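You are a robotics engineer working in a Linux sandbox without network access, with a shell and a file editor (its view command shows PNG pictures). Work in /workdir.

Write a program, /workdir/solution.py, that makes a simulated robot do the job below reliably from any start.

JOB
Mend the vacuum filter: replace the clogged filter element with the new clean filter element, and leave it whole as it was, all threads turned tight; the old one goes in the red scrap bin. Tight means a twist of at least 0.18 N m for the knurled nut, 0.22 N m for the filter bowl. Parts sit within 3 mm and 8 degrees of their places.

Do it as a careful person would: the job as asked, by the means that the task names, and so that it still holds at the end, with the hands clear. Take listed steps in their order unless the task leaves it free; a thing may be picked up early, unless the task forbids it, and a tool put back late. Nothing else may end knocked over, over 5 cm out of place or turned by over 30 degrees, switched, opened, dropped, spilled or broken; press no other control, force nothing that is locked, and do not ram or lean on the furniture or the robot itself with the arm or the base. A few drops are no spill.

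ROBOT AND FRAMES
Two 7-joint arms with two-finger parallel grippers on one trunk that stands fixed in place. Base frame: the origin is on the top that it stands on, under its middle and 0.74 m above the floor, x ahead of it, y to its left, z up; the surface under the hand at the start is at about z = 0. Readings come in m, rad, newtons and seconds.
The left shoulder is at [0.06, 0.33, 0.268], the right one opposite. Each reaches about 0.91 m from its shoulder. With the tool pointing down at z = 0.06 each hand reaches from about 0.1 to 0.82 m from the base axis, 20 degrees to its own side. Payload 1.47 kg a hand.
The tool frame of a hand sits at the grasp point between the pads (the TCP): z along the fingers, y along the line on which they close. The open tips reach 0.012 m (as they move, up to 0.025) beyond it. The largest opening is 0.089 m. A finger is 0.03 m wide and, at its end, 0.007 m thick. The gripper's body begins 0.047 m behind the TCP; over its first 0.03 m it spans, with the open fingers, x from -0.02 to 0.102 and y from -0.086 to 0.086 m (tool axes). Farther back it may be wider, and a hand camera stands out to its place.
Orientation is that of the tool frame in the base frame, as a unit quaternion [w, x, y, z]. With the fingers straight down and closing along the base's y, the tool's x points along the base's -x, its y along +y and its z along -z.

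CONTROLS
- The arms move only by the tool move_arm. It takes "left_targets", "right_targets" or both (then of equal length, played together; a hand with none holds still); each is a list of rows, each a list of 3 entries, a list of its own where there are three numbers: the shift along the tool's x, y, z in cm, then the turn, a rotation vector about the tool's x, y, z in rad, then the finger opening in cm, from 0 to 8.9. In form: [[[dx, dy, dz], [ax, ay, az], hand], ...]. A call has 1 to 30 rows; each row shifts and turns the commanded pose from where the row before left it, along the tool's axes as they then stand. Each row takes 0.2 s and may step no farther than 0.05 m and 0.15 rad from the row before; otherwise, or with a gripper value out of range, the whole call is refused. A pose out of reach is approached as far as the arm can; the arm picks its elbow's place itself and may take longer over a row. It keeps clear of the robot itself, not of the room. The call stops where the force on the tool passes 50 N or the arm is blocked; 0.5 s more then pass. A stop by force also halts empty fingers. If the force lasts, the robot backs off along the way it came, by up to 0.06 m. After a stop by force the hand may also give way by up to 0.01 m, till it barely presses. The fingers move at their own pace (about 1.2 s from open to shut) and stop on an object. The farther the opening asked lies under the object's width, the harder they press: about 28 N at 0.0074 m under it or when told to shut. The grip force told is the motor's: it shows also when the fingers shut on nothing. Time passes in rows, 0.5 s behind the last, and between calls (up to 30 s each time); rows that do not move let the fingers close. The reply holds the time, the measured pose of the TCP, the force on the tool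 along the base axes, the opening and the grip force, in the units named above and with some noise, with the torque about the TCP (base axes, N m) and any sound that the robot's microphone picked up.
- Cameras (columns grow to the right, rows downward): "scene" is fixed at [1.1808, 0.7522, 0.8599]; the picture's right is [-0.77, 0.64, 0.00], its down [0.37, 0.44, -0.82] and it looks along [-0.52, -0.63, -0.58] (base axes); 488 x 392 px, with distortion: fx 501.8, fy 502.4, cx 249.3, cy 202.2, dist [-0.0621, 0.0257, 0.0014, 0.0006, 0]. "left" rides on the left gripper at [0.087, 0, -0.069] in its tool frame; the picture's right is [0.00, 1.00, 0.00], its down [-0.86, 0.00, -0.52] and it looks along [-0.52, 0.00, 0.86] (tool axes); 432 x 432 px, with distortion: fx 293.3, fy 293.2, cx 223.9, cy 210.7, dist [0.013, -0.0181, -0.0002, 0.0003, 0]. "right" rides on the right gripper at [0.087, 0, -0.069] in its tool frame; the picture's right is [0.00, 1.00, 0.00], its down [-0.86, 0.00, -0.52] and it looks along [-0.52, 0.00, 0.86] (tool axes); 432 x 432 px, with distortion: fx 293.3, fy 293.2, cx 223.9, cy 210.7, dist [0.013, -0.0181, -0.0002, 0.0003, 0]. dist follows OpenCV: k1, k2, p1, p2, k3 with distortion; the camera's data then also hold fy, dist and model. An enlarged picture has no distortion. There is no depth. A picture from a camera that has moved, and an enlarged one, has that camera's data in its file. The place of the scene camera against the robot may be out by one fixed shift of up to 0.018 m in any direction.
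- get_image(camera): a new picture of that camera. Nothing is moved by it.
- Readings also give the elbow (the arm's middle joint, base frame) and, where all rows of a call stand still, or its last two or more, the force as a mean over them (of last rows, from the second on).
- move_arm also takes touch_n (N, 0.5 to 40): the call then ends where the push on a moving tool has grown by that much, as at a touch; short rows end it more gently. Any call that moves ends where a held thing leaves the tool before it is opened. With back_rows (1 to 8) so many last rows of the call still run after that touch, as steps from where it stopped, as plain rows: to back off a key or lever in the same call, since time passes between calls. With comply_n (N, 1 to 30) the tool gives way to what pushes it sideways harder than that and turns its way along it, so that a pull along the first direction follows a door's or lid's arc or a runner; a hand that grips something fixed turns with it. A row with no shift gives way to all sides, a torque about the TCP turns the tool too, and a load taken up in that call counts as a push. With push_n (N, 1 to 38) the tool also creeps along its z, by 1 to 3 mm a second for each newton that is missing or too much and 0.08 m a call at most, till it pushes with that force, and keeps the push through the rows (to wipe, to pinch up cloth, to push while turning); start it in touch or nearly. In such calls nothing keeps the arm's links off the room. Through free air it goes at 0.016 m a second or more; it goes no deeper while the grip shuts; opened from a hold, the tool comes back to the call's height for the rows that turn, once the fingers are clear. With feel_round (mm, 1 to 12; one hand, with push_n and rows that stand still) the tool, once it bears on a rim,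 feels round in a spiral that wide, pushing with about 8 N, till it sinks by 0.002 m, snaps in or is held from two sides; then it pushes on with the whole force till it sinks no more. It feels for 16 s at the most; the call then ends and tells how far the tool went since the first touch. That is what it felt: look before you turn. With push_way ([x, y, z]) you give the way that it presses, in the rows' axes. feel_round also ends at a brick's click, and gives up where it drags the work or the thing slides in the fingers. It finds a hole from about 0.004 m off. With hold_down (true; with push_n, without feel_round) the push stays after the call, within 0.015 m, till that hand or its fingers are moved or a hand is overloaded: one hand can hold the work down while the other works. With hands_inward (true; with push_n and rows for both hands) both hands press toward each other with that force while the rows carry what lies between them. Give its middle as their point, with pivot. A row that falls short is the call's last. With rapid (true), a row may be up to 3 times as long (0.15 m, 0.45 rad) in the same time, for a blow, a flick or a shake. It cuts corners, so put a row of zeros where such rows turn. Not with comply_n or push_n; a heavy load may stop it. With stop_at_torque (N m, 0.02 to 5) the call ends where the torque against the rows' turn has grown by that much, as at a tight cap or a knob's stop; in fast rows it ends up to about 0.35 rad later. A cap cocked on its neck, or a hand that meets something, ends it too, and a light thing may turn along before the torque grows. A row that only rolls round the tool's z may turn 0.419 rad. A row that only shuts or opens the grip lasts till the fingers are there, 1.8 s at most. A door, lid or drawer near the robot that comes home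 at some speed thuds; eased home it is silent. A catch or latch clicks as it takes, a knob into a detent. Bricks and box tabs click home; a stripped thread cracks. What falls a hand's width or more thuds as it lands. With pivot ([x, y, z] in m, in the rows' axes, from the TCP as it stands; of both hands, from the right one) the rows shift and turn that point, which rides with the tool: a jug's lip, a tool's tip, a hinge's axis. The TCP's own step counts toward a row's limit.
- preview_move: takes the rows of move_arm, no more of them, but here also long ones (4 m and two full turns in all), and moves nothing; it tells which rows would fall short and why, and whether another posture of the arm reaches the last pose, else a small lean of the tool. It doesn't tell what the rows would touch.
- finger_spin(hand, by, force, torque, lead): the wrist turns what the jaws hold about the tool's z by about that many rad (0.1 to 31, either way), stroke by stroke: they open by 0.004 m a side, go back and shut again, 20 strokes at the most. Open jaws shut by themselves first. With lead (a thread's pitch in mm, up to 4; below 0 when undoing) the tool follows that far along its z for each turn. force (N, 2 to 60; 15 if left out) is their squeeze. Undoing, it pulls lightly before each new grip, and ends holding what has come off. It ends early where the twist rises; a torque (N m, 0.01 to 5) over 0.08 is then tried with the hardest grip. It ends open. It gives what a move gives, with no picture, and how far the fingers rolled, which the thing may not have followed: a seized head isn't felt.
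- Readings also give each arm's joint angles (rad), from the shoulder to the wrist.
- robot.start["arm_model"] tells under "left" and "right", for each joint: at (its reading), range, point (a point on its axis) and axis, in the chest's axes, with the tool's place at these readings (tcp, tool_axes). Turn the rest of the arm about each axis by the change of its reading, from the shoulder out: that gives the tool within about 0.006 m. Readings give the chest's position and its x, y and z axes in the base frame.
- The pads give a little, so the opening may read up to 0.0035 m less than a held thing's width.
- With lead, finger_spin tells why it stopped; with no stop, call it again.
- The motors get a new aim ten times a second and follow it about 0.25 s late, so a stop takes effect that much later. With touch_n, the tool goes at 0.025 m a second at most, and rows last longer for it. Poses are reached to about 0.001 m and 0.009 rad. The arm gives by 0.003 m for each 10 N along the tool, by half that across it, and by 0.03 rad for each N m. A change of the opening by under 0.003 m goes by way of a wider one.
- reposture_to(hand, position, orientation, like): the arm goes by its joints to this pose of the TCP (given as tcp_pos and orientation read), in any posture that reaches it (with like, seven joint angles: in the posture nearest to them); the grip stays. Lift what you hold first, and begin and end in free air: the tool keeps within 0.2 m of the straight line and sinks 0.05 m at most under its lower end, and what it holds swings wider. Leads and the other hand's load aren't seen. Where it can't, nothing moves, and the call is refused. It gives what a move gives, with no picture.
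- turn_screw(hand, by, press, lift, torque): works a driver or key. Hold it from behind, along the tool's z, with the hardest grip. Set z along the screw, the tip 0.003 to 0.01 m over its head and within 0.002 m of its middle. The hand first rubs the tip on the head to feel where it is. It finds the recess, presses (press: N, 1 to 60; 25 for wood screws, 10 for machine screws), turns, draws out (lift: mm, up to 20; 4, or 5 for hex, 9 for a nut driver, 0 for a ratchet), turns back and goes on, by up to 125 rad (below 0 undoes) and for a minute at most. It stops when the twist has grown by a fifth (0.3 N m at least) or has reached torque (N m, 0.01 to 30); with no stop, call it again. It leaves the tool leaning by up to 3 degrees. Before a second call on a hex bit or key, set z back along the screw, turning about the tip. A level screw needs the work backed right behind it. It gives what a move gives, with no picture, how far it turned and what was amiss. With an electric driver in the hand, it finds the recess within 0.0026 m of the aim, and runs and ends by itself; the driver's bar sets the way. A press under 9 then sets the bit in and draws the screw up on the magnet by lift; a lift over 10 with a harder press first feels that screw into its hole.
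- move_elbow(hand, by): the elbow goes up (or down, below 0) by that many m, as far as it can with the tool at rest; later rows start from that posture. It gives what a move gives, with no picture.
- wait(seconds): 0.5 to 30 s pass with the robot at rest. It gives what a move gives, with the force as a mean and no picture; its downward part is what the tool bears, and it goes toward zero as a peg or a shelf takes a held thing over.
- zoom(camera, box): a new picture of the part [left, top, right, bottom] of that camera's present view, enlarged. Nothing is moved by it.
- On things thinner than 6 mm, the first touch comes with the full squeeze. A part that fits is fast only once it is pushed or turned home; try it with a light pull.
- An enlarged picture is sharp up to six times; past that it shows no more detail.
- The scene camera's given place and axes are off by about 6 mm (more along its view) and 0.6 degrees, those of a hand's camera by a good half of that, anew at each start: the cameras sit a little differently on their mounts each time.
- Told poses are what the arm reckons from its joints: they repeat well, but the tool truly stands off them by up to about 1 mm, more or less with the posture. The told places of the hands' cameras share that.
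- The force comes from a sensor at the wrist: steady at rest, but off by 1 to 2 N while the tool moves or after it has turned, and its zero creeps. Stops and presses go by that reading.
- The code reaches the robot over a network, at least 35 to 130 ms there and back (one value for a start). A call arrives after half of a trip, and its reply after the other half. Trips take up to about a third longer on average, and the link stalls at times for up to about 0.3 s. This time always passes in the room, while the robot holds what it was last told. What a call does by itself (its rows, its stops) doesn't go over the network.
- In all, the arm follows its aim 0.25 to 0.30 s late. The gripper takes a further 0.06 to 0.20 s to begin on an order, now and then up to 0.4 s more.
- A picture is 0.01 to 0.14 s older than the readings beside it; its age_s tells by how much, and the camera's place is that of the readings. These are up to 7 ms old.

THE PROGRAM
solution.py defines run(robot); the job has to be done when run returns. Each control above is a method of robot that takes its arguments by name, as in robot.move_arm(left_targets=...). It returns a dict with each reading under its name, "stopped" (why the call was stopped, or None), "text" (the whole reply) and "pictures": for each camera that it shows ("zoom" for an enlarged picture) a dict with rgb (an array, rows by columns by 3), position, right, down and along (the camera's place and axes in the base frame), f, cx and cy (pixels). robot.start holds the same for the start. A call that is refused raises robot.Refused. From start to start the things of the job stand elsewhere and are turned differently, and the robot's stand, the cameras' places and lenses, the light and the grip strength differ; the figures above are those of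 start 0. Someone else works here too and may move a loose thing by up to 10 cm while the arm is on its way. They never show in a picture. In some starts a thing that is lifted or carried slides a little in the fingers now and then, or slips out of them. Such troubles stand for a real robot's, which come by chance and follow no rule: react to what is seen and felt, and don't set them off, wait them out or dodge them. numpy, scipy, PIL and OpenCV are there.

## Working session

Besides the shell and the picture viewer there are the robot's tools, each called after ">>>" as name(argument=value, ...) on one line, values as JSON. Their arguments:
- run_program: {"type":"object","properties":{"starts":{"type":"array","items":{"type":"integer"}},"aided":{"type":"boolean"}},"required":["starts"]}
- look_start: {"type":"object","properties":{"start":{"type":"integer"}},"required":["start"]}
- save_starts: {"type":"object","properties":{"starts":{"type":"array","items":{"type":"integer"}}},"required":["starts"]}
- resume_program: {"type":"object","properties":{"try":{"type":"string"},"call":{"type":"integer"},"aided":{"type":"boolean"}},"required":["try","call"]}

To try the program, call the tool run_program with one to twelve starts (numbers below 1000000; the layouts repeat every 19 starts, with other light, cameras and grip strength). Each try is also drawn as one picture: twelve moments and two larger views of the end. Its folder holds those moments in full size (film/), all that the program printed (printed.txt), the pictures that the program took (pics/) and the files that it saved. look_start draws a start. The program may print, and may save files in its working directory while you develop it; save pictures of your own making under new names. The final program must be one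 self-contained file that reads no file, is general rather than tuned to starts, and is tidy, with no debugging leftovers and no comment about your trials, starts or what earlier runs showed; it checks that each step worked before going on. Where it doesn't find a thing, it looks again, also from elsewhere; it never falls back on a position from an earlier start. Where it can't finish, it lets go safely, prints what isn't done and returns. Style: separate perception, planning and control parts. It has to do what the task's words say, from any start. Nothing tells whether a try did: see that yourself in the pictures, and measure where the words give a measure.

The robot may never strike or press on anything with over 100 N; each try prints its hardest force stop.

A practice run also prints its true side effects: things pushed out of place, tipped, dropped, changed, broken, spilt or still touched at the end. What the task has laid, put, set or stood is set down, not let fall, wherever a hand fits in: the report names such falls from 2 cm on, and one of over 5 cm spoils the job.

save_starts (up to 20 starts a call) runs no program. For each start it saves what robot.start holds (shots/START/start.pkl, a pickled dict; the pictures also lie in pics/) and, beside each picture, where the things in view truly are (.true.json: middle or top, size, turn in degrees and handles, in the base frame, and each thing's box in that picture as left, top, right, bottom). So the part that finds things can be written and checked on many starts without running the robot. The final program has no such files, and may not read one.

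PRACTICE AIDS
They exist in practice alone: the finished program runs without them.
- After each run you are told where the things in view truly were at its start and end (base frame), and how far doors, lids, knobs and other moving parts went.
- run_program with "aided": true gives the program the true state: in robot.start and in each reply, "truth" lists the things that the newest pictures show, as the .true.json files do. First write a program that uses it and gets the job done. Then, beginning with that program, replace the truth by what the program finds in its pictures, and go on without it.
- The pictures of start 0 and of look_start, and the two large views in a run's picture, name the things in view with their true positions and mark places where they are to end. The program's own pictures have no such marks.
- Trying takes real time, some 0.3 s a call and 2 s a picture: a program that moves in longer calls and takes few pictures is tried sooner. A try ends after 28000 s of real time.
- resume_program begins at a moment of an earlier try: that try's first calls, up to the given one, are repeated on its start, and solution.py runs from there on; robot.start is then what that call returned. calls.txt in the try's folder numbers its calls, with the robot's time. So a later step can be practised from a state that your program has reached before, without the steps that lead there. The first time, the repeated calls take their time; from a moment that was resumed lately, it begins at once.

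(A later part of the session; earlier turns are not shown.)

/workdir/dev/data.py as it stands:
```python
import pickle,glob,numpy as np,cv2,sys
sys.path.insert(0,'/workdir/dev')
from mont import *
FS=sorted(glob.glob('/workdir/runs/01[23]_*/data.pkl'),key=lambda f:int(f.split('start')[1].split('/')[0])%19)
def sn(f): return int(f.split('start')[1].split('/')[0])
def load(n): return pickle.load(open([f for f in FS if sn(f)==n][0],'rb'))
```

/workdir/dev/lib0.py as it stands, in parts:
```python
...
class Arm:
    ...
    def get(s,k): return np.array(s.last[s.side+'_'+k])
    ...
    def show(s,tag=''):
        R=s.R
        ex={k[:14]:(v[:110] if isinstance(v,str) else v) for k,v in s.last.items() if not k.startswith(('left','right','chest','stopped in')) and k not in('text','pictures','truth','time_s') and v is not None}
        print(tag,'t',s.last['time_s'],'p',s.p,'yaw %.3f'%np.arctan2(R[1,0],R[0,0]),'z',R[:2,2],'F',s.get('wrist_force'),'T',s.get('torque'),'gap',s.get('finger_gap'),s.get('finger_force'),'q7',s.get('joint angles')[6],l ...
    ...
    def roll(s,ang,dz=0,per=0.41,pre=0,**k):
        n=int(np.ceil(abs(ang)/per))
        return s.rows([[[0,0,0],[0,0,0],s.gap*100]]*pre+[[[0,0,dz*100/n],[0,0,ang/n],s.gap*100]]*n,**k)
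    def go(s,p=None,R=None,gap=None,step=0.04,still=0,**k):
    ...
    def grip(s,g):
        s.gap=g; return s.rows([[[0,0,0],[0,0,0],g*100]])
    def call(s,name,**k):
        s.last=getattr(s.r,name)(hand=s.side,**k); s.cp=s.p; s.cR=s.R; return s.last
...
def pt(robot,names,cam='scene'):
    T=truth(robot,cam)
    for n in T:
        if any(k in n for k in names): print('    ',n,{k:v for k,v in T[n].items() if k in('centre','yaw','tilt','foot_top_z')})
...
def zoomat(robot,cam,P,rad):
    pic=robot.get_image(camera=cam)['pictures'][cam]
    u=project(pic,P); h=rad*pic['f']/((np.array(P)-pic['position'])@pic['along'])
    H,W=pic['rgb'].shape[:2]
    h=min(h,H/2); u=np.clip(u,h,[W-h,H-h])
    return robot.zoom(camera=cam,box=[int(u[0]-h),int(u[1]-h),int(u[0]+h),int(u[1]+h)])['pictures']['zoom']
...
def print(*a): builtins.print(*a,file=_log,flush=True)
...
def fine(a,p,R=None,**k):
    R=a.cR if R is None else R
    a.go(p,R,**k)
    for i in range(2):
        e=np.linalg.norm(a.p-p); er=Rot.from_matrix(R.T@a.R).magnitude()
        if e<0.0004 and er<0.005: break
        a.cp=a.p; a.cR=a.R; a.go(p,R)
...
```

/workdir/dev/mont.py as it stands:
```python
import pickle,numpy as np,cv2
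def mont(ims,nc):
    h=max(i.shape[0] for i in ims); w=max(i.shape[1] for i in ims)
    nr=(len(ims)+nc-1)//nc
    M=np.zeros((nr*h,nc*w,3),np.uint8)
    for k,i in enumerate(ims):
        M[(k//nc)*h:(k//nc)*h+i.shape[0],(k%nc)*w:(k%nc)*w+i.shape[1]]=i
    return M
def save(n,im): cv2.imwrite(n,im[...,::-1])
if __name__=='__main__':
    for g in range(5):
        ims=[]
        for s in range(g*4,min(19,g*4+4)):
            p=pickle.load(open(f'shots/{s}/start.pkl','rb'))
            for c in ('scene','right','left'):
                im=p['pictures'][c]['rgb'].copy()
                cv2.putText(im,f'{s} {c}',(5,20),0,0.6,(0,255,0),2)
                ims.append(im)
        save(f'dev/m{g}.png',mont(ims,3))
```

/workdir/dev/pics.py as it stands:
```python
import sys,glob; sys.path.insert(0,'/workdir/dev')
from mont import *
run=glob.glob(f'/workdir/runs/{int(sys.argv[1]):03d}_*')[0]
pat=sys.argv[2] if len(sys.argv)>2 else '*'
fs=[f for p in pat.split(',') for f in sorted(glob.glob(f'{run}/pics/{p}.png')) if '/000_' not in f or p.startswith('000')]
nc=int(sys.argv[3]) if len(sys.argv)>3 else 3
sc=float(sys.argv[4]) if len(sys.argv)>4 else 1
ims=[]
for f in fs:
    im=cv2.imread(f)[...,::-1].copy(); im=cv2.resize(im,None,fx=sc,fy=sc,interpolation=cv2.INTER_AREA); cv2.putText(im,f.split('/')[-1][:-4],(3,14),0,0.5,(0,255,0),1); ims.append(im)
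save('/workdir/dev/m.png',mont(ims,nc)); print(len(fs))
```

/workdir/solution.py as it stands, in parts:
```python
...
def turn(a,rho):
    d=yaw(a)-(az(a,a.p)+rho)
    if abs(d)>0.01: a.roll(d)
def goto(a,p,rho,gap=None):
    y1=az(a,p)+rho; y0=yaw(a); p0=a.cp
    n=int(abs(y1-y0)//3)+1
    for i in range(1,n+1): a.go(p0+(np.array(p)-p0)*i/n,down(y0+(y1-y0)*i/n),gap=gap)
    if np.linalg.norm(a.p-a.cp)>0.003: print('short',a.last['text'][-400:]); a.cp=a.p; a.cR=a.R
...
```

```bash
cd /workdir; python3 -c "
import sys;sys.path.insert(0,'dev')
from data import *
np.set_printoptions(precision=3,suppress=True)
for f in FS:
  d=pickle.load(open(f,'rb')); s=d['start']
  T={}
  for x in d['D']:
    for t in x['truth']: T[t['name']]=t
  g=lambda k:[ (v['centre'][:2],v['yaw']) for n,v in T.items() if k in n and 'centre' in v]
  print(sn(f),sn(f)%19,'L',s['left_tcp_pos'],'R',s['right_tcp_pos'],'q7',s['left_joint angles'][6],s['right_joint angles'][6],'\n    F',g('bowl'),'E',g('clean'),'B',g('bin'),'L',g('leaf'), [n for n in T if not any(k in n for k in('bowl','element','bin','leaf','nut','cap'))])
"
```

```text
19 0 L [0.3674, 0.1361, 0.3199] R [0.342, -0.1907, 0.3869] q7 -2.538 -2.721 
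    F [([0.58, -0.04], 180.0)] E [([0.459, -0.031], 105.0)] B [([0.709, 0.088], 162.0)] L [([0.621, -0.278], -173.0)] []
20 1 L [0.3694, 0.13, 0.3389] R [0.353, -0.1688, 0.3872] q7 -2.468 -2.634 
    F [([0.58, -0.04], 180.0)] E [([0.527, 0.042], -81.0)] B [([0.722, -0.002], -163.0)] L [([0.691, -0.272], -162.0)] []
21 2 L [0.3692, 0.524, 0.3341] R [0.3916, 0.0132, 0.4107] q7 2.496 -2.335 
    F [([0.29, 0.18], -90.0)] E [([0.191, -0.025], 159.0)] B [([0.288, 0.443], -91.0)] L [([0.561, 0.057], -95.0)] []
22 3 L [0.3162, 0.0508, 0.3694] R [0.3425, -0.1894, 0.4161] q7 -2.34 -2.403 
    F [([0.29, -0.07], -90.0)] E [([0.163, -0.254], -131.0)] B [] L [([0.546, 0.027], -109.0)] []
4 4 L [0.3674, 0.1373, 0.3734] R [0.3759, -0.1095, 0.368] q7 -2.37 -2.442 
    F [([0.29, 0.03], -90.0)] E [([0.244, -0.21], -163.0)] B [([0.192, 0.195], -99.0)] L [([0.522, 0.07], -100.0)] []
24 5 L [0.381, 0.0901, 0.3227] R [0.3942, -0.2424, 0.343] q7 -2.457 -2.428 
    F [([0.39, -0.07], -90.0)] E [([0.519, -0.107], 29.0)] B [([0.227, 0.071], -62.0)] L [([0.679, 0.005], -83.0)] []
25 6 L [0.3652, 0.1409, 0.3639] R [0.3418, -0.191, 0.4027] q7 -2.47 -2.721 
    F [([0.58, -0.04], 180.0)] E [([0.441, 0.005], 81.0)] B [([0.803, 0.01], -149.0)] L [([0.703, -0.243], 171.0)] []
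26 7 L [0.4037, 0.4742, 0.3459] R [0.3267, -0.3301, 0.3571] q7 2.52 -2.573 
    F [([0.14, 0.08], -90.0)] E [([0.031, -0.082], 27.0)] B [([0.008, 0.199], -82.0)] L [([0.39, 0.2], -96.0)] []
27 8 L [0.3742, 0.1154, 0.3833] R [0.3481, -0.1789, 0.3782] q7 -2.475 -2.409 
    F [([0.24, -0.02], -90.0)] E [([0.192, -0.132], -73.0)] B [([0.224, 0.169], -112.0)] L [([0.471, -0.116], -88.0)] []
28 9 L [0.3765, 0.1077, 0.3488] R [0.3368, -0.2001, 0.3865] q7 -2.461 -2.37 
    F [([0.226, -0.042], -135.0)] E [([0.12, -0.118], 5.0)] B [([0.351, 0.057], -174.0)] L [([0.393, -0.265], -143.0)] []
9 9 L [0.3798, 0.0954, 0.3865] R [0.3826, -0.2612, 0.3364] q7 -2.463 -2.539 
    F [([0.226, -0.042], -135.0)] E [([0.12, -0.118], 5.0)] B [([0.351, 0.057], -174.0)] L [([0.393, -0.265], -143.0)] []
29 10 L [0.3715, 0.1246, 0.3933] R [0.3366, -0.2002, 0.3819] q7 -2.529 -2.402 
    F [([0.29, -0.07], -90.0)] E [([0.24, -0.178], 14.0)] B [([0.215, 0.152], -90.0)] L [([0.52, -0.075], -108.0)] []
30 11 L [0.3324, 0.2081, 0.4112] R [0.3802, -0.0912, 0.3533] q7 -2.417 -2.464 
    F [([0.297, 0.028], -135.0)] E [([0.1, -0.097], -174.0)] B [] L [([0.445, -0.168], -115.0)] []
12 12 L [0.3672, 0.1364, 0.3125] R [0.3775, -0.1036, 0.3604] q7 -2.491 -2.452 
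    F [([0.39, 0.03], -90.0)] E [([0.351, -0.197], 36.0)] B [([0.253, 0.201], -128.0)] L [([0.698, 0.007], -87.0)] []
32 13 L [0.37, 0.1256, 0.3528] R [0.3359, -0.2012, 0.4145] q7 -2.468 -2.738 
    F [([0.58, -0.04], 180.0)] E [([0.471, -0.062], -112.0)] B [([0.744, 0.066], -159.0)] L [([0.538, -0.303], -174.0)] []
14 14 L [0.3692, 0.1299, 0.4023] R [0.3303, -0.2107, 0.3721] q7 -2.482 -2.405 
    F [([0.39, -0.07], -90.0)] E [([0.402, -0.211], 16.0)] B [([0.255, 0.177], -93.0)] L [([0.594, -0.022], -94.0)] []
15 15 L [0.3644, 0.1437, 0.4136] R [0.3561, -0.1625, 0.3327] q7 -2.543 -2.429 
    F [([0.24, -0.02], -90.0)] E [([0.204, -0.167], 8.0)] B [([0.173, 0.17], -87.0)] L [([0.537, 0.0], -98.0)] []
16 16 L [0.3644, 0.1431, 0.3955] R [0.3617, -0.1503, 0.3733] q7 -2.487 -2.574 
    F [([0.58, -0.04], 180.0)] E [([0.481, -0.087], 172.0)] B [([0.746, 0.077], -159.0)] L [([0.636, -0.286], -164.0)] []
35 16 L [0.3537, 0.1678, 0.4029] R [0.3542, -0.1661, 0.3266] q7 -2.402 -2.641 
    F [([0.58, -0.04], 180.0)] E [([0.481, -0.087], 172.0)] B [([0.746, 0.077], -159.0)] L [([0.636, -0.286], -164.0)] []
17 17 L [0.3824, 0.0845, 0.3235] R [0.3564, -0.1621, 0.3325] q7 -2.491 -2.429 
    F [([0.39, -0.07], -90.0)] E [([0.392, -0.205], 96.0)] B [([0.319, 0.189], -56.0)] L [([0.676, -0.112], -99.0)] []
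37 18 L [0.3672, 0.135, 0.394] R [0.3447, -0.1865, 0.4137] q7 -2.478 -2.672 
    F [([0.58, -0.04], 180.0)] E [([0.47, -0.062], -159.0)] B [([0.865, 0.063], 163.0)] L [([0.629, -0.257], -169.0)] []
```

```bash
cd /workdir; python3 -c "
import sys;sys.path.insert(0,'dev')
from data import *
d=load(16)
ims=[d['start']['pictures']['scene']['rgb']]+[x['pic']['rgb'] for x in d['D'] if x['tag'] in('start','home','over')]
save('dev/m.png',mont([cv2.resize(i,None,fx=.62,fy=.62,interpolation=cv2.INTER_AREA) for i in ims],5))
"; cat runs/013_start16/printed.txt | tail -5
```

```text
(no output)
```

View /workdir/dev/m.png

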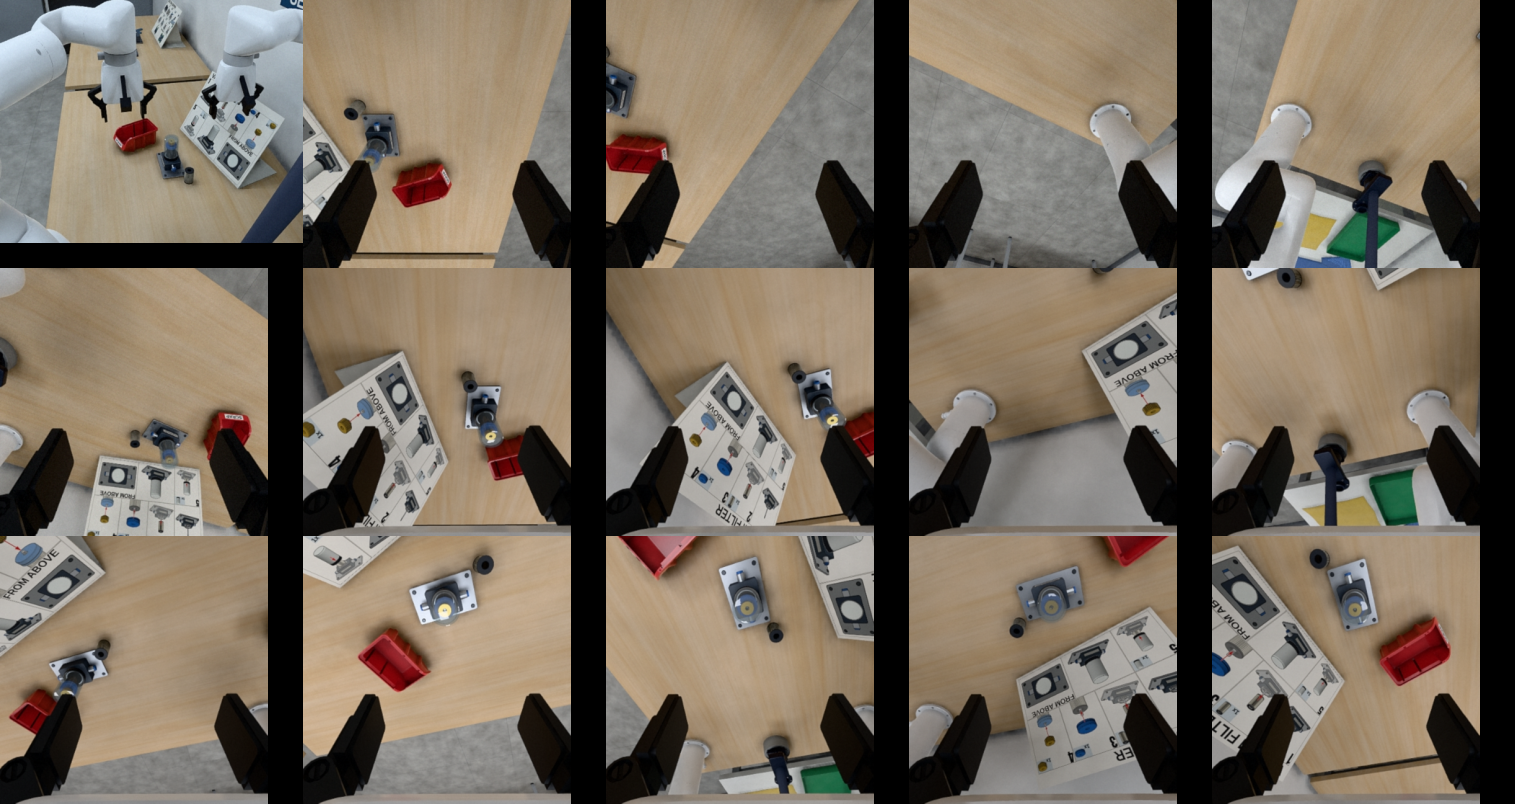

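```bash
cd /workdir; sed -n '/def run/,$p' runs/010_start3/solution.py; tail -n +150 runs/010_start3/calls.txt | awk '{printf "%s:%s:%s ", $1,$2,substr($4,1,4)}'; echo; cut -c1-250 runs/010_start3/log.txt | tail -50
```

```text
def run(robot):
    a=Arm(robot,'right'); l=Arm(robot,'left')
    F=np.array([0.2897,-0.0698,0])
    B=np.array([0.38,-0.27,0]); N=np.array([0.2805,-0.22,0]); C=np.array([0.28,-0.33,0]); E=np.array([0.163,-0.254,0]); O=np.array([0.3,0.08,0])
    a.go([0.3,-0.5,0.35],down(1.0),gap=0.06)
    l.roll(-2.0); l.go([0.3,0,0.3],down(-1.5)); l.go(E+0.17*Z,down(0),gap=0.06); l.go(E+0.058*Z); l.grip(0)
    l.go(E+0.19*Z); l.go(F+0.19*Z)
    l.go(F+0.09*Z,touch_n=8,step=0.005)
    l.grip(0.06); l.go(F+0.25*Z); l.go([0.35,0.4,0.4])
    fine(a,C+0.05*Z,down(2.5)); fine(a,C+0.026*Z); a.grip(0); a.show('cap'); a.go(C+0.15*Z); fine(a,F+0.14*Z,down(np.pi)); a.show(); pt(robot,['cap'],'right'); zoomat(robot,'right',F+0.12*Z,0.03)
    a.go(F+0.11*Z,touch_n=5,step=0.003); a.show('seat'); pt(robot,['cap'],'right')
    a.grip(0.06); a.go(F+0.17*Z); a.go(N+0.17*Z); fine(a,N+0.028*Z); a.grip(0); a.show('nut'); a.go(N+0.15*Z); a.go(F+0.15*Z); fine(a,F+0.145*Z); a.show(); pt(robot,['nut'],'right'); zoomat(robot,'right',F+0.125*Z,0.025)
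    a.go(F+0.13*Z,touch_n=3,step=0.001); a.show('seat'); pt(robot,['nut'],'right')
    screw(a,0.001,0.035,12,'nut',0.13)
    for i in range(8):
        a.roll(0.06); a.show('t'); pt(robot,['nut'],'right')
    a.grip(0.035); a.show('open'); a.go(R=down(1.0))
    a.call('finger_spin',by=1.5,lead=1,force=40,torque=0.3); a.show('spin'); pt(robot,['nut'],'right')
    a.call('finger_spin',by=1.5,lead=1,force=40,torque=0.3); a.show('spin'); pt(robot,['nut'],'right')
    a.go(F+0.2*Z,down(np.pi),gap=0.08); a.go(B+0.2*Z); fine(a,B+0.083*Z); a.grip(0); a.go(B+0.22*Z); fine(a,F+0.22*Z); pt(robot,['bowl'],'right'); zoomat(robot,'right',F+0.16*Z,0.05)
    fine(a,F+0.145*Z)
    a.go(F+0.12*Z,touch_n=3,step=0.001); a.show('seat'); pt(robot,['bowl'],'right')
    screw(a,0.002,0.066,7,'bowl',0.2)
    for i in range(4):
        a.roll(0.05); a.show('t'); pt(robot,['bowl'],'right')
        if a.get('torque')[2]>0.42: break
    a.grip(0.08); a.show('open'); a.go(F+0.25*Z)
150:231.0:move 151:232.3:move 152:234.0:move 153:235.5:move 154:237.4:move 155:242.1:move 156:243.6:move 157:245.1:move 158:248.4:move 159:251.5:move 160:252.4:move 161:253.3:move 162:254.3:move 163:255.2:move 164:256.1:move 165:258.2:move 166:259.7:move 167:261.8:move 168:262.7:move 169:263.6:move 170:263.7:get_ 171:263.8:get_ 172:264.0:zoom 173:266.5:move 174:266.7:get_ 175:268.0:move 176:269.1:move 177:270.6:move 178:272.1:move 179:273.0:move 180:273.8:move 181:275.5:move 182:277.0:move 183:278.5:move 184:279.4:move 185:280.3:move 186:280.4:get_ 187:280.6:get_ 188:280.7:zoom 189:283.1:move 190:283.2:get_ 191:284.1:move 192:287.4:move 193:287.6:get_ 194:288.5:move 195:288.6:get_ 196:289.5:move 197:289.6:get_ 198:290.6:move 199:290.7:get_ 200:291.6:move 201:291.7:get_ 202:292.6:move 203:292.7:get_ 204:293.6:move 205:293.8:get_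 206:294.6:move 207:294.8:get_ 208:295.6:move 209:295.8:get_ 210:296.9:move 211:298.4:move 212:306.2:fing 213:306.3:get_ 214:321.2:fing 215:321.3:get_ 216:325.2:move 217:327.1:move 218:328.4:move 219:329.3:move 220:330.2:move 221:332.5:move 222:334.0:move 223:335.9:move 224:336.8:move 225:337.7:move 226:337.8:get_ 227:337.9:get_ 228:338.0:zoom 229:338.9:move 230:339.8:move 231:340.7:move 232:346.4:move 233:346.6:get_ 234:347.4:move 235:348.3:move 236:348.5:get_ 237:349.4:move 238:353.3:move 239:355.1:move 240:358.2:move 241:358.4:get_ 242:362.9:move 243:364.7:move 244:367.8:move 245:372.3:move 246:374.2:move 247:377.3:move 248:381.8:move 249:383.7:move 250:386.9:move 251:391.4:move 252:393.3:move 253:396.4:move 254:400.9:move 255:402.8:move 256:405.8:move 257:410.3:move 258:411.2:move 259:411.4:get_ 260:412.3:move 261:412.4:get_ 262:413.3:move 263:413.4:get_ 264:414.4:move 265:414.5:get_ 266:415.8:move 267:417.3:move 
     knurled nut {'centre': [0.29, -0.07, 0.125], 'yaw': -148.0, 'tilt': 1, 'foot_top_z': [0.117, 0.134]}
seat t 283.1 p [ 0.2899 -0.0697  0.1395] yaw 3.138 z [ 0.004 -0.   ] F [-0.2 -0.2  0.4] T [ 0.06 -0.01  0.  ] gap 0.026 28.1 q7 -1.426 [('stopped', 'stopped in row 9 (right hand): the force on the tool changed by as much as was asked; the commanded p
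     knurled nut {'centre': [0.29, -0.07, 0.119], 'yaw': -148.0, 'tilt': 0, 'foot_top_z': [0.111, 0.127]}
press t 284.1 p [ 0.2899 -0.0697  0.1395] yaw 3.138 z [ 0.004 -0.   ] F [ 0.2 -0.6  0.5] T [0.1  0.03 0.  ] gap 0.026 27.7 q7 -1.426 []
turned t 287.4 p [ 0.2892 -0.0702  0.1388] yaw 0.925 z [0.0018 0.0009] F [ 0.2 -0.2 -0.1] T [ 0.07 -0.13  0.06] gap 0.026 28.0 q7 0.595 [('stopped', 'stopped in row 8 (right hand): the torque grew by the amount asked; the commanded pose is now the me
stopped in row 8 (right hand): the torque grew by the amount asked; the commanded pose is now the measured one
     knurled nut {'centre': [0.29, -0.07, 0.119], 'yaw': 85.0, 'tilt': 0, 'foot_top_z': [0.111, 0.127]}
t t 288.5 p [ 0.2891 -0.0701  0.1388] yaw 0.871 z [0.0018 0.0008] F [ 0.2 -0.6 -0.6] T [ 0.04 -0.11  0.1 ] gap 0.026 28.6 q7 0.641 []
     knurled nut {'centre': [0.29, -0.07, 0.119], 'yaw': 82.0, 'tilt': 0, 'foot_top_z': [0.111, 0.127]}
t t 289.5 p [ 0.2891 -0.0701  0.1388] yaw 0.810 z [0.0018 0.0008] F [ 1.  -0.8 -0.9] T [-0.01 -0.09  0.11] gap 0.026 27.9 q7 0.691 []
     knurled nut {'centre': [0.29, -0.07, 0.119], 'yaw': 79.0, 'tilt': 0, 'foot_top_z': [0.111, 0.127]}
t t 290.6 p [ 0.2891 -0.0701  0.1387] yaw 0.749 z [0.0019 0.0007] F [ 0.3 -0.5 -0.2] T [ 0.09 -0.11  0.11] gap 0.026 27.8 q7 0.742 []
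     knurled nut {'centre': [0.29, -0.07, 0.119], 'yaw': 75.0, 'tilt': 0, 'foot_top_z': [0.111, 0.127]}
t t 291.6 p [ 0.2891 -0.07    0.1387] yaw 0.690 z [0.0019 0.0007] F [ 0.2 -0.3 -0.6] T [ 0.   -0.15  0.1 ] gap 0.026 27.5 q7 0.792 []
     knurled nut {'centre': [0.29, -0.07, 0.119], 'yaw': 72.0, 'tilt': 0, 'foot_top_z': [0.111, 0.127]}
t t 292.6 p [ 0.2891 -0.07    0.1387] yaw 0.628 z [0.0019 0.0006] F [ 0.8 -0.5 -0.2] T [ 0.01 -0.06  0.11] gap 0.026 28.1 q7 0.852 []
     knurled nut {'centre': [0.29, -0.07, 0.119], 'yaw': 68.0, 'tilt': 0, 'foot_top_z': [0.111, 0.127]}
t t 293.6 p [ 0.2891 -0.07    0.1387] yaw 0.572 z [ 0.0025 -0.0014] F [ 0.9 -1.1  0.1] T [ 0.11 -0.09  0.12] gap 0.026 28.2 q7 0.899 []
     knurled nut {'centre': [0.29, -0.07, 0.119], 'yaw': 65.0, 'tilt': 0, 'foot_top_z': [0.111, 0.127]}
t t 294.6 p [ 0.2891 -0.07    0.1387] yaw 0.504 z [ 0.0024 -0.0014] F [ 1.1 -0.4 -0.3] T [ 0.02 -0.07  0.1 ] gap 0.026 27.8 q7 0.955 []
     knurled nut {'centre': [0.29, -0.07, 0.119], 'yaw': 61.0, 'tilt': 0, 'foot_top_z': [0.111, 0.127]}
t t 295.6 p [ 0.2891 -0.0699  0.1387] yaw 0.448 z [0.002  0.0004] F [ 1.1 -0.2 -0.2] T [-0.02 -0.03  0.11] gap 0.026 27.9 q7 1.002 []
     knurled nut {'centre': [0.29, -0.07, 0.119], 'yaw': 58.0, 'tilt': 0, 'foot_top_z': [0.111, 0.127]}
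open t 296.9 p [ 0.2891 -0.07    0.1386] yaw 0.448 z [0.002  0.0004] F [ 0.9 -0.4 -0.8] T [ 0.   -0.06  0.09] gap 0.0348 0.0 q7 1.002 []
spin t 306.2 p [ 0.2892 -0.0691  0.1387] yaw -0.491 z [ 0.0019 -0.0005] F [ 0.6 -1.1 -0.5] T [ 0.1  -0.11  0.09] gap 0.0387 0.1 q7 1.538 [('fingers rolled', 1.501), ('strokes', 2)]
     knurled nut {'centre': [0.29, -0.07, 0.119], 'yaw': -28.0, 'tilt': 0, 'foot_top_z': [0.111, 0.127]}
spin t 321.2 p [ 0.2895 -0.0696  0.1384] yaw -0.947 z [ 0. -0.] F [ 0.4 -0.3 -0.5] T [-0.02 -0.13  0.08] gap 0.0393 0.1 q7 1.916 [('fingers rolled', 1.501), ('strokes', 2)]
     knurled nut {'centre': [0.29, -0.07, 0.118], 'yaw': -114.0, 'tilt': 0, 'foot_top_z': [0.11, 0.126]}
     filter bowl {'centre': [0.298, -0.087, 0.184], 'yaw': 148.0, 'tilt': 0, 'foot_top_z': [0.138, 0.23]}
seat t 346.4 p [ 0.298  -0.0862  0.2105] yaw -3.140 z [-0.008 -0.004] F [ 0.1  0.1 -0.5] T [-0.01  0.01  0.01] gap 0.0551 27.2 q7 3.054 []
     filter bowl {'centre': [0.298, -0.087, 0.174], 'yaw': 148.0, 'tilt': 0, 'foot_top_z': [0.128, 0.22]}
press t 347.4 p [ 0.298  -0.0862  0.2102] yaw -3.140 z [-0.008 -0.004] F [-0.2 -0.1 -0.5] T [ 0.01 -0.03  0.  ] gap 0.0551 27.6 q7 3.054 []
turned t 348.3 p [ 0.298  -0.0862  0.21  ] yaw -3.140 z [-0.008 -0.004] F [ 0.   0.1 -0.9] T [-0.01  0.    0.  ] gap 0.0551 27.2 q7 3.054 []
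     filter bowl {'centre': [0.298, -0.087, 0.174], 'yaw': 148.0, 'tilt': 0, 'foot_top_z': [0.128, 0.22]}
turned t 358.2 p [ 0.2987 -0.0858  0.209 ] yaw 3.138 z [-0.004 -0.006] F [-0.4  0.9  0.1] T [-0.08  0.08 -0.06] gap 0.0 20.9 q7 3.063 []
     filter bowl {'centre': [0.294, -0.068, 0.1], 'yaw': 176.0, 'tilt': 5, 'foot_top_z': [0.051, 0.149]}
turned t 367.8 p [ 0.298  -0.086   0.2081] yaw 3.142 z [ 0.    -0.004] F [-0.4  1.5  0.3] T [-0.17  0.1  -0.07] gap 0.0 19.6 q7 3.061 []
turned t 377.3 p [ 0.2989 -0.0861  0.2065] yaw -3.136 z [-0.004 -0.004] F [-0.2  1.2  0.3] T [-0.15  0.13 -0.07] gap 0.0 22.4 q7 3.061 []
turned t 386.9 p [ 0.2985 -0.0859  0.2053] yaw -3.136 z [-0.006 -0.002] F [ 0.   0.5 -0.2] T [-0.03  0.16 -0.06] gap 0.0 22.4 q7 3.06 []
turned t 396.4 p [ 0.2982 -0.086   0.2043] yaw -3.138 z [-0.002 -0.004] F [-0.1  0.4  0.4] T [-0.01  0.14 -0.07] gap 0.0 23.1 q7 3.065 []
turned t 405.8 p [ 0.2983 -0.0864  0.203 ] yaw -3.136 z [-0.002 -0.006] F [-0.3  0.9  0.4] T [-0.09  0.11 -0.07] gap 0.0 20.6 q7 3.063 []
t t 411.2 p [ 0.2987 -0.0867  0.2031] yaw 1.409 z [-0.003  -0.0026] F [-0.2  0.2 -0.3] T [-0.04 -0.03  0.  ] gap 0.0655 0.1 q7 -0.911 []
     filter bowl {'centre': [0.294, -0.068, 0.1], 'yaw': 176.0, 'tilt': 5, 'foot_top_z': [0.051, 0.149]}
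t t 412.3 p [ 0.2987 -0.0866  0.2031] yaw 1.365 z [-0.0031 -0.0025] F [-0.1  0.   0. ] T [-0.01 -0.02  0.01] gap 0.0655 0.0 q7 -0.869 []
     filter bowl {'centre': [0.294, -0.068, 0.1], 'yaw': 176.0, 'tilt': 5, 'foot_top_z': [0.051, 0.149]}
t t 413.3 p [ 0.2987 -0.0866  0.203 ] yaw 1.314 z [-0.0047 -0.0037] F [ 0.  -0.1 -0.1] T [ 0.02 -0.01  0.01] gap 0.0655 0.0 q7 -0.824 []
     filter bowl {'centre': [0.294, -0.068, 0.1], 'yaw': 176.0, 'tilt': 5, 'foot_top_z': [0.051, 0.149]}
t t 414.4 p [ 0.2987 -0.0867  0.2029] yaw 1.264 z [-0.006  -0.0019] F [-0.5  0.3  0.1] T [-0.05 -0.08  0.01] gap 0.0655 0.0 q7 -0.778 []
     filter bowl {'centre': [0.294, -0.068, 0.1], 'yaw': 176.0, 'tilt': 5, 'foot_top_z': [0.051, 0.149]}
open t 415.8 p [ 0.2987 -0.0866  0.2029] yaw 1.264 z [-0.0044 -0.0007] F [0.  0.2 0.3] T [-0.04 -0.02  0.01] gap 0.0796 0.1 q7 -0.778 []
```

```bash
cd /workdir; sed -n 104,117p solution.py > dev/lib1.py; cat dev/lib0.py dev/lib1.py - > solution.py <<'E'
def run(robot):
    a=Arm(robot,'right'); l=Arm(robot,'left')
    F=np.array([0.2897,-0.0698,0]); B=np.array([0.38,-0.27,0])
    a.gap=0.036; turn(a,2.3); fine(a,F+0.137*Z)
    for i in range(8):
        a.grip(0); a.show('grip')
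        a.roll(4.6,0.001*4.6/6.283); a.show('turned'); t1=a.get('torque')[2]; pt(robot,['nut'],'right')
        a.grip(0.035); a.show('open'); t=t1-a.get('torque')[2]; print('twist',t)
        a.roll(-4.6)
        if t>0.12: break
    turn(a,1.0)
    a.grip(0); a.show('grip')
    for i in range(4): a.roll(0.1); a.show('t')
    pt(robot,['nut'],'right'); a.grip(0.035); a.show('open')
    for tq in (0.3,0.6):
        a.call('finger_spin',by=1.5,lead=1,force=60,torque=tq); a.show('spin'); print(a.last['text'][:300]); pt(robot,['nut'],'right')
    a.gap=0.04
    goto(a,F+0.2*Z,0,gap=0.075); goto(a,B+0.2*Z,0); fine(a,B+0.083*Z); a.grip(0); a.go(B+0.22*Z); goto(a,F+0.22*Z,2.3); fine(a,F+0.22*Z); pt(robot,['bowl'],'right'); zoomat(robot,'right',F+0.16*Z,0.05)
    fine(a,F+0.145*Z)
    a.go(F+0.12*Z,touch_n=3,step=0.002); a.show('seat'); print(a.last['stopped']); pt(robot,['bowl'],'right')
    for i in range(7):
        if i: a.grip(0); a.show('grip')
        a.roll(4.6,0.002*4.6/6.283,stop_at_torque=0.25); a.show('turned'); st=a.last['stopped']; t1=a.get('torque')[2]; pt(robot,['bowl'],'right')
        a.grip(0.066); a.show('open'); t=t1-a.get('torque')[2]; print('twist',t)
        if st: break
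        a.roll(-4.6)
    turn(a,1.0)
    a.grip(0); a.show('grip')
    for i in range(10): a.roll(0.1); a.show('t'); pt(robot,['bowl'],'right')
    a.grip(0.08); a.show('open'); a.go(F+0.25*Z)
    goto(a,[0.3,-0.3,0.3],-2.3); a.show(); print(a.get('joint angles'),a.get('elbow'))
    a.call('move_elbow',by=0.2); a.show('elbow'); print(a.get('joint angles'),a.get('elbow'))
    a.call('move_elbow',by=0.2); a.show('elbow'); print(a.get('joint angles'),a.get('elbow'))
E
```

```text
(no output)
```

>>> resume_program(try="010_start3", call=215, aided=true)

```text
start 3: the program ran to its end; ended at 516 s after 120 calls; force stops 0; side effects: none; picture: runs/014_start3/film.png
truly, at the start (base frame, m): clean filter element middle [0.163, -0.254, 0.028], turned -131.0 degrees; baffle cap middle [0.29, -0.07, 0.1], turned -90.0 degrees; knurled nut middle [0.29, -0.07, 0.114], turned -90.0 degrees; filter bowl middle [0.29, -0.07, 0.088], turned -90.0 degrees; clogged filter element middle [0.29, -0.07, 0.07], turned -90.0 degrees; leaflet middle [0.546, 0.027, 0.133], turned -109.0 degrees; red scrap bin middle [0.227, 0.222, 0.038], turned -117.0 degrees
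truly, at the end (base frame, m): clean filter element middle [0.29, -0.07, 0.07], turned 131.0 degrees; baffle cap middle [0.29, -0.07, 0.1], turned 158.0 degrees; knurled nut middle [0.29, -0.07, 0.114], turned -18.0 degrees; filter bowl middle [0.29, -0.07, 0.088], turned -39.0 degrees; clogged filter element middle [0.3, 0.079, 0.028], turned -90.0 degrees; red scrap bin top [0.238, 0.216, 0.003], turned -117.0 degrees; red scrap bin middle [0.227, 0.222, 0.038], turned -117.0 degrees
```

```bash
cd /workdir; sed -e "s/'centre': //; s/ z \[[^]]*\]//; s/'foot_top_z'//" runs/014_start3/log.txt | cut -c1-260
```

```text
grip t 328.4 p [ 0.2895 -0.0697  0.1374] yaw 3.142 F [ 0.2  0.4 -0.1] T [-0.13  0.02  0.01] gap 0.0255 27.5 q7 -1.862 []
turned t 331.7 p [ 0.2899 -0.0697  0.1364] yaw -1.458 F [ 0.2 -0.4  0. ] T [ 0.02 -0.04  0.09] gap 0.0255 28.1 q7 2.37 []
     knurled nut {[0.29, -0.07, 0.118], 'yaw': -34.0, 'tilt': 0, : [0.11, 0.126]}
open t 333.1 p [ 0.2899 -0.0697  0.1364] yaw -1.455 F [ 0.8 -0.5 -0.3] T [ 0.02 -0.03  0.07] gap 0.0343 0.1 q7 2.37 []
twist 0.01999999999999999
grip t 337.7 p [ 0.2901 -0.0697  0.1357] yaw -3.136 F [ 0.6 -0.2  0. ] T [-0.01  0.09  0.01] gap 0.026 27.7 q7 -1.878 []
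turned t 340.8 p [ 0.2893 -0.0693  0.135 ] yaw -1.458 F [-2.5  2.1 -0.3] T [-0.02 -0.03  0.09] gap 0.0255 28.2 q7 2.375 []
     knurled nut {[0.29, -0.07, 0.117], 'yaw': 62.0, 'tilt': 0, : [0.109, 0.125]}
open t 342.2 p [ 0.2899 -0.0704  0.1347] yaw -1.458 F [ 0.8 -0.2 -0.7] T [-0.02 -0.04  0.07] gap 0.0348 0.0 q7 2.375 []
twist 0.01999999999999999
grip t 347.2 p [ 0.2899 -0.0699  0.1355] yaw -3.138 F [0.6 1.2 0.3] T [-0.03  0.07  0.  ] gap 0.026 28.4 q7 -1.883 []
turned t 350.3 p [ 0.2897 -0.0696  0.1345] yaw -1.460 F [0.2 2.3 1.9] T [-0.01 -0.04  0.09] gap 0.026 27.5 q7 2.367 []
     knurled nut {[0.29, -0.07, 0.116], 'yaw': 158.0, 'tilt': 0, : [0.108, 0.124]}
open t 351.7 p [ 0.2901 -0.0702  0.1333] yaw -1.458 F [ 0.5 -0.5 -0.3] T [ 0.02 -0.07  0.07] gap 0.0348 0.2 q7 2.361 []
twist 0.01999999999999999
grip t 356.2 p [ 0.2904 -0.0697  0.1336] yaw -3.138 F [ 0.1  2.4 -0.1] T [0.03 0.01 0.01] gap 0.0255 27.8 q7 -1.892 []
turned t 359.2 p [ 0.2895 -0.0693  0.1329] yaw -1.460 F [-0.8  2.4 -0.5] T [-0.03 -0.1   0.1 ] gap 0.0255 27.7 q7 2.358 []
     knurled nut {[0.29, -0.07, 0.115], 'yaw': -104.0, 'tilt': 0, : [0.107, 0.123]}
open t 360.5 p [ 0.29   -0.0702  0.1325] yaw -1.452 F [ 0.9 -0.7 -0.7] T [ 0.06 -0.02  0.07] gap 0.0351 0.0 q7 2.356 []
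twist 0.03
grip t 364.9 p [ 0.2895 -0.0698  0.1323] yaw -3.140 F [0.  2.1 0. ] T [0.02 0.02 0.  ] gap 0.0252 27.8 q7 -1.89 []
turned t 367.9 p [ 0.2897 -0.0699  0.1316] yaw -1.455 F [ 0.4  0.1 -0.5] T [-0.05 -0.01  0.1 ] gap 0.0252 27.9 q7 2.361 []
     knurled nut {[0.29, -0.07, 0.115], 'yaw': -8.0, 'tilt': 0, : [0.107, 0.123]}
open t 369.4 p [ 0.2897 -0.0699  0.1316] yaw -1.455 F [ 0.8 -0.6 -0.3] T [ 0.05 -0.03  0.07] gap 0.0351 0.0 q7 2.361 []
twist 0.03
grip t 373.9 p [ 0.2897 -0.0698  0.1316] yaw -3.142 F [ 1.2  3.2 -0.3] T [-0.21  0.04  0.03] gap 0.0255 27.7 q7 -1.899 []
turned t 377.0 p [ 0.2895 -0.0696  0.1311] yaw -1.455 F [-0.9 -1.5  2.4] T [ 0.   -0.08  0.19] gap 0.0255 28.2 q7 2.365 []
     knurled nut {[0.29, -0.07, 0.114], 'yaw': 88.0, 'tilt': 0, : [0.106, 0.122]}
open t 378.6 p [ 0.2899 -0.0695  0.1304] yaw -1.460 F [1.5 0.1 1.1] T [-0.03 -0.07  0.07] gap 0.0343 0.0 q7 2.368 []
twist 0.12
grip t 383.2 p [ 0.2897 -0.0698  0.1311] yaw -3.134 F [-0.8 -1.6  3.5] T [-0.03  0.08 -0.01] gap 0.026 27.6 q7 -1.918 []
turned t 386.3 p [ 0.2897 -0.0702  0.1306] yaw -1.458 F [-2.8 -3.3  8. ] T [-0.08 -0.03  0.21] gap 0.0255 27.9 q7 2.372 []
     knurled nut {[0.29, -0.07, 0.114], 'yaw': -14.0, 'tilt': 0, : [0.106, 0.122]}
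open t 388.0 p [ 0.2898 -0.0702  0.1305] yaw -1.458 F [ 0.8 -0.3 -0.4] T [-0.01 -0.03  0.07] gap 0.0351 0.0 q7 2.374 []
twist 0.13999999999999999
grip t 393.8 p [ 0.2898 -0.0699  0.1307] yaw 1.836 F [-1.8 -1.6  7.1] T [-0.09  0.04  0.03] gap 0.0255 28.3 q7 -0.747 []
t t 394.8 p [ 0.2898 -0.0699  0.1308] yaw 1.745 F [-0.4 -1.9  6.3] T [-0.07 -0.07  0.21] gap 0.0252 27.7 q7 -0.665 []
t t 395.8 p [ 0.2898 -0.0698  0.1307] yaw 1.649 F [-0.2 -1.3  5.5] T [-0.04 -0.02  0.34] gap 0.0252 28.1 q7 -0.576 []
t t 396.7 p [ 0.2897 -0.0699  0.1307] yaw 1.551 F [ 0.1 -1.4  5.3] T [-0.14  0.01  0.37] gap 0.0252 27.7 q7 -0.489 []
t t 397.6 p [ 0.2897 -0.0698  0.1307] yaw 1.449 F [ 0.2 -2.5  6.1] T [0.05 0.03 0.43] gap 0.0252 27.9 q7 -0.394 []
     knurled nut {[0.29, -0.07, 0.114], 'yaw': -18.0, 'tilt': 0, : [0.106, 0.122]}
open t 399.3 p [ 0.2897 -0.0699  0.1305] yaw 1.448 F [ 0.6 -0.5 -0.3] T [ 0.03 -0.06  0.07] gap 0.0351 0.1 q7 -0.393 []
spin t 413.1 p [ 0.2897 -0.0703  0.131 ] yaw 1.460 F [ 0.3 -0.3 -0.9] T [-0.01 -0.1   0.07] gap 0.0385 0.1 q7 -0.412 [('stopped', 'the twist at the wrist rose to the torque asked for'), ('fingers rolled', 0.0), ('strokes', 2)]
time_s: 413.1
left_tcp_pos: [0.349, 0.3997, 0.3992]
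left_orientation: [-0.001, 1.0, -0.001, 0.0]
left_wrist_force: [0.1, -0.2, 0.2]
left_mean force: [0.14, -0.23, 0.15]
left_torque: [0.02, 0.01, 0.01]
left_finger_gap: 0.0601
left_finger_force: 0.1
left_joint angles: [0.744, -0.757, -0.564, 2.042, -0
     knurled nut {[0.29, -0.07, 0.114], 'yaw': -18.0, 'tilt': 0, : [0.106, 0.122]}
spin t 420.8 p [ 0.2899 -0.07    0.1315] yaw -0.034 F [ 0.3 -0.3 -0.1] T [-0.03 -0.17  0.1 ] gap 0.038 0.0 q7 0.902 [('fingers rolled', 1.501), ('strokes', 2)]
time_s: 420.8
left_tcp_pos: [0.349, 0.3997, 0.3992]
left_orientation: [-0.001, 1.0, 0.0, 0.0]
left_wrist_force: [0.4, -0.2, 0.1]
left_mean force: [0.24, -0.11, 0.08]
left_torque: [0.02, 0.07, 0.0]
left_finger_gap: 0.0601
left_finger_force: 0.1
left_joint angles: [0.744, -0.757, -0.564, 2.042, -0.384
     knurled nut {[0.29, -0.07, 0.114], 'yaw': -18.0, 'tilt': 0, : [0.106, 0.122]}
     filter bowl {[0.29, -0.07, 0.184], 'yaw': -42.0, 'tilt': 0, : [0.138, 0.23]}
seat t 444.3 p [ 0.291  -0.0698  0.1314] yaw -3.136 F [ 2.8 -0.4 -0.4] T [ 0.01 -0.03  0.  ] gap 0.0556 26.0 q7 -2.028 [('stopped', 'stopped in row 9 (right hand): the force on the tool changed by as much as was asked; the commanded pose now l')]
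stopped in row 9 (right hand): the force on the tool changed by as much as was asked; the commanded pose now lies on the row's line, as far along as the tool got
     filter bowl {[0.29, -0.07, 0.094], 'yaw': -38.0, 'tilt': 0, : [0.048, 0.14]}
turned t 448.3 p [ 0.2896 -0.0683  0.1298] yaw -1.450 F [ 1.6  2.3 -4. ] T [ 0.06 -0.09  0.11] gap 0.0556 26.1 q7 2.32 []
     filter bowl {[0.29, -0.07, 0.093], 'yaw': 59.0, 'tilt': 0, : [0.047, 0.139]}
open t 450.0 p [ 0.2896 -0.0682  0.1298] yaw -1.452 F [ 0.3 -1.1 -0.6] T [ 0.11 -0.11  0.07] gap 0.0655 0.0 q7 2.32 []
twist 0.039999999999999994
grip t 455.2 p [ 0.2895 -0.0695  0.1299] yaw -3.136 F [ 0.   0.  -0.3] T [-0.04  0.02 -0.01] gap 0.0551 27.4 q7 -2.058 []
turned t 459.5 p [ 0.2897 -0.0698  0.1284] yaw -1.449 F [ 1.3  0.9 -0.5] T [ 0.06 -0.13  0.03] gap 0.0551 27.2 q7 2.309 []
     filter bowl {[0.29, -0.07, 0.091], 'yaw': 155.0, 'tilt': 0, : [0.045, 0.137]}
open t 461.8 p [ 0.2897 -0.0698  0.1289] yaw -1.449 F [ 0.6 -0.4 -0.1] T [ 0.01 -0.07  0.07] gap 0.0663 0.0 q7 2.309 []
twist -0.04000000000000001
grip t 466.7 p [ 0.2903 -0.0697  0.1296] yaw -3.136 F [-0.7 -1.7  3.3] T [ 0.02  0.03 -0.01] gap 0.0559 27.1 q7 -2.058 []
turned t 471.4 p [ 0.2897 -0.0689  0.1283] yaw -1.452 F [ 1.  -0.4 -0.5] T [ 0.02 -0.06  0.07] gap 0.0559 27.3 q7 2.306 []
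     filter bowl {[0.29, -0.07, 0.09], 'yaw': -108.0, 'tilt': 0, : [0.044, 0.136]}
open t 472.8 p [ 0.2897 -0.0689  0.1283] yaw -1.452 F [ 0.7 -0.4 -0.2] T [ 0.01 -0.05  0.07] gap 0.066 0.0 q7 2.306 []
twist 0.0
grip t 478.0 p [ 0.2896 -0.07    0.1281] yaw -3.136 F [ 0.   0.1 -0.3] T [-0.03  0.    0.  ] gap 0.0559 27.3 q7 -2.073 []
turned t 482.3 p [ 0.2897 -0.0698  0.1266] yaw -1.450 F [ 0.5 -1.  -0.1] T [ 0.12 -0.13  0.1 ] gap 0.0559 27.2 q7 2.304 []
     filter bowl {[0.29, -0.07, 0.088], 'yaw': -12.0, 'tilt': 0, : [0.042, 0.134]}
open t 483.7 p [ 0.2896 -0.0698  0.1265] yaw -1.449 F [ 0.5 -0.7  0.2] T [ 0.06 -0.08  0.07] gap 0.066 0.2 q7 2.313 []
twist 0.03
grip t 489.1 p [ 0.2896 -0.07    0.1269] yaw -3.134 F [-0.2 -0.3  0.7] T [ 0.03 -0.01  0.01] gap 0.0551 27.4 q7 -2.066 []
turned t 490.3 p [ 0.2885 -0.0694  0.1266] yaw 2.792 F [-3.  -0.1  2.1] T [ 0.09 -0.08  0.07] gap 0.0559 26.7 q7 -1.742 [('stopped', 'stopped in row 3 (right hand): the torque grew by the amount asked; the commanded pose is now the measured one')]
     filter bowl {[0.29, -0.07, 0.088], 'yaw': -23.0, 'tilt': 0, : [0.042, 0.134]}
open t 491.7 p [ 0.2895 -0.0696  0.1265] yaw 2.792 F [ 0.  -0.4 -0.4] T [ 0.04 -0.04  0.02] gap 0.066 0.2 q7 -1.744 []
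twist 0.05
grip t 494.8 p [ 0.2895 -0.0701  0.1268] yaw 1.847 F [ 0.3 -0.7 -0.1] T [ 0.06 -0.07  0.06] gap 0.0556 27.1 q7 -0.848 []
t t 495.7 p [ 0.2895 -0.0701  0.1268] yaw 1.763 F [ 0.9 -1.4 -0.1] T [ 0.1  -0.08  0.38] gap 0.0556 27.7 q7 -0.768 []
     filter bowl {[0.29, -0.07, 0.088], 'yaw': -27.0, 'tilt': 0, : [0.042, 0.134]}
t t 496.8 p [ 0.2895 -0.0701  0.1268] yaw 1.666 F [ 0.7 -0.5 -0.4] T [ 0.06 -0.04  0.46] gap 0.0556 27.2 q7 -0.675 []
     filter bowl {[0.29, -0.07, 0.088], 'yaw': -33.0, 'tilt': 0, : [0.042, 0.134]}
t t 497.8 p [ 0.2895 -0.07    0.1268] yaw 1.562 F [ 0.8 -0.9 -0.4] T [ 0.03 -0.14  0.53] gap 0.0556 27.4 q7 -0.579 []
     filter bowl {[0.29, -0.07, 0.088], 'yaw': -39.0, 'tilt': 0, : [0.042, 0.134]}
t t 498.8 p [ 0.2895 -0.0698  0.1268] yaw 1.475 F [ 1.3 -0.3 -0.2] T [0.08 0.02 0.76] gap 0.0549 25.9 q7 -0.499 []
     filter bowl {[0.29, -0.07, 0.088], 'yaw': -39.0, 'tilt': 0, : [0.042, 0.134]}
t t 499.8 p [ 0.29   -0.0686  0.127 ] yaw 1.378 F [ 2.   0.3 -0.6] T [ 0.12 -0.13  0.9 ] gap 0.0556 28.0 q7 -0.408 []
     filter bowl {[0.29, -0.07, 0.088], 'yaw': -39.0, 'tilt': 0, : [0.042, 0.134]}
t t 500.9 p [ 0.2893 -0.0702  0.1267] yaw 1.267 F [ 0.2 -2.   0.3] T [ 0.09 -0.13  0.74] gap 0.0559 27.3 q7 -0.302 []
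     filter bowl {[0.29, -0.07, 0.088], 'yaw': -39.0, 'tilt': 0, : [0.042, 0.134]}
t t 501.9 p [ 0.2898 -0.0693  0.127 ] yaw 1.162 F [ 1.5  0.7 -0.2] T [ 0.12 -0.13  0.49] gap 0.0556 27.2 q7 -0.204 []
     filter bowl {[0.29, -0.07, 0.088], 'yaw': -39.0, 'tilt': 0, : [0.042, 0.134]}
t t 502.9 p [ 0.2897 -0.0694  0.127 ] yaw 1.077 F [ 1.3 -1.8  0.2] T [ 0.14 -0.13  0.86] gap 0.0551 25.5 q7 -0.122 []
     filter bowl {[0.29, -0.07, 0.088], 'yaw': -39.0, 'tilt': 0, : [0.042, 0.134]}
t t 503.9 p [ 0.2895 -0.0697  0.1269] yaw 0.977 F [ 0.2 -0.7 -0.4] T [ 0.07 -0.12  0.92] gap 0.0556 27.9 q7 -0.026 []
     filter bowl {[0.29, -0.07, 0.088], 'yaw': -39.0, 'tilt': 0, : [0.042, 0.134]}
t t 504.9 p [ 0.2897 -0.0694  0.1269] yaw 0.869 F [ 1.3 -1.1 -0.4] T [ 0.11 -0.12  0.76] gap 0.0559 27.7 q7 0.077 []
     filter bowl {[0.29, -0.07, 0.088], 'yaw': -39.0, 'tilt': 0, : [0.042, 0.134]}
open t 506.4 p [ 0.2895 -0.0696  0.1267] yaw 0.849 F [ 0.4 -1.5 -0.9] T [ 0.16 -0.12  0.09] gap 0.0801 0.0 q7 0.094 []
 t 513.6 p [ 0.2994 -0.3006  0.3001] yaw -2.181 F [ 0.4 -0.4 -0.1] T [ 0.02 -0.02  0.04] gap 0.0801 0.2 q7 2.349 []
[ 0.208 -0.843 -0.063  2.508 -0.038  1.473  2.349] [-0.1191 -0.371   0.5019]
elbow t 514.6 p [ 0.2995 -0.3004  0.3001] yaw -2.179 F [ 0.2 -0.4 -0.2] T [ 0.04 -0.07  0.04] gap 0.0801 0.1 q7 2.347 []
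[ 0.208 -0.843 -0.061  2.508 -0.038  1.475  2.347] [-0.1191 -0.371   0.5019]
elbow t 515.6 p [ 0.2995 -0.3004  0.3001] yaw -2.179 F [ 0.3 -0.7 -0.3] T [ 0.08 -0.06  0.04] gap 0.0801 0.1 q7 2.347 []
[ 0.208 -0.843 -0.061  2.508 -0.038  1.475  2.347] [-0.1191 -0.371   0.5019]
```

```bash
cd /workdir; ls runs/007_start3/pics/*zoom.png | wc -l; python3 dev/pics.py 7 '*zoom' 5 0.7; cp dev/m.png dev/m1.png; python3 -c "
import sys;sys.path.insert(0,'dev')
from data import *
ims=[]
for n in (19,21,26,28,12,16):
  d=load(n)
  ims+=[x['pic']['rgb'] for x in d['D'] if x['tag'] in('filter','elem')][1:]
ims+=[cv2.imread(f)[...,::-1] for f in sorted(glob.glob('runs/010_start3/pics/*zoom.png'))]+[cv2.imread(f)[...,::-1] for f in sorted(glob.glob('runs/014_start3/pics/*zoom.png'))]
save('dev/m.png',mont([cv2.resize(i,None,fx=.6,fy=.6,interpolation=cv2.INTER_AREA) for i in ims],6))
"
```

```text
14
14
```

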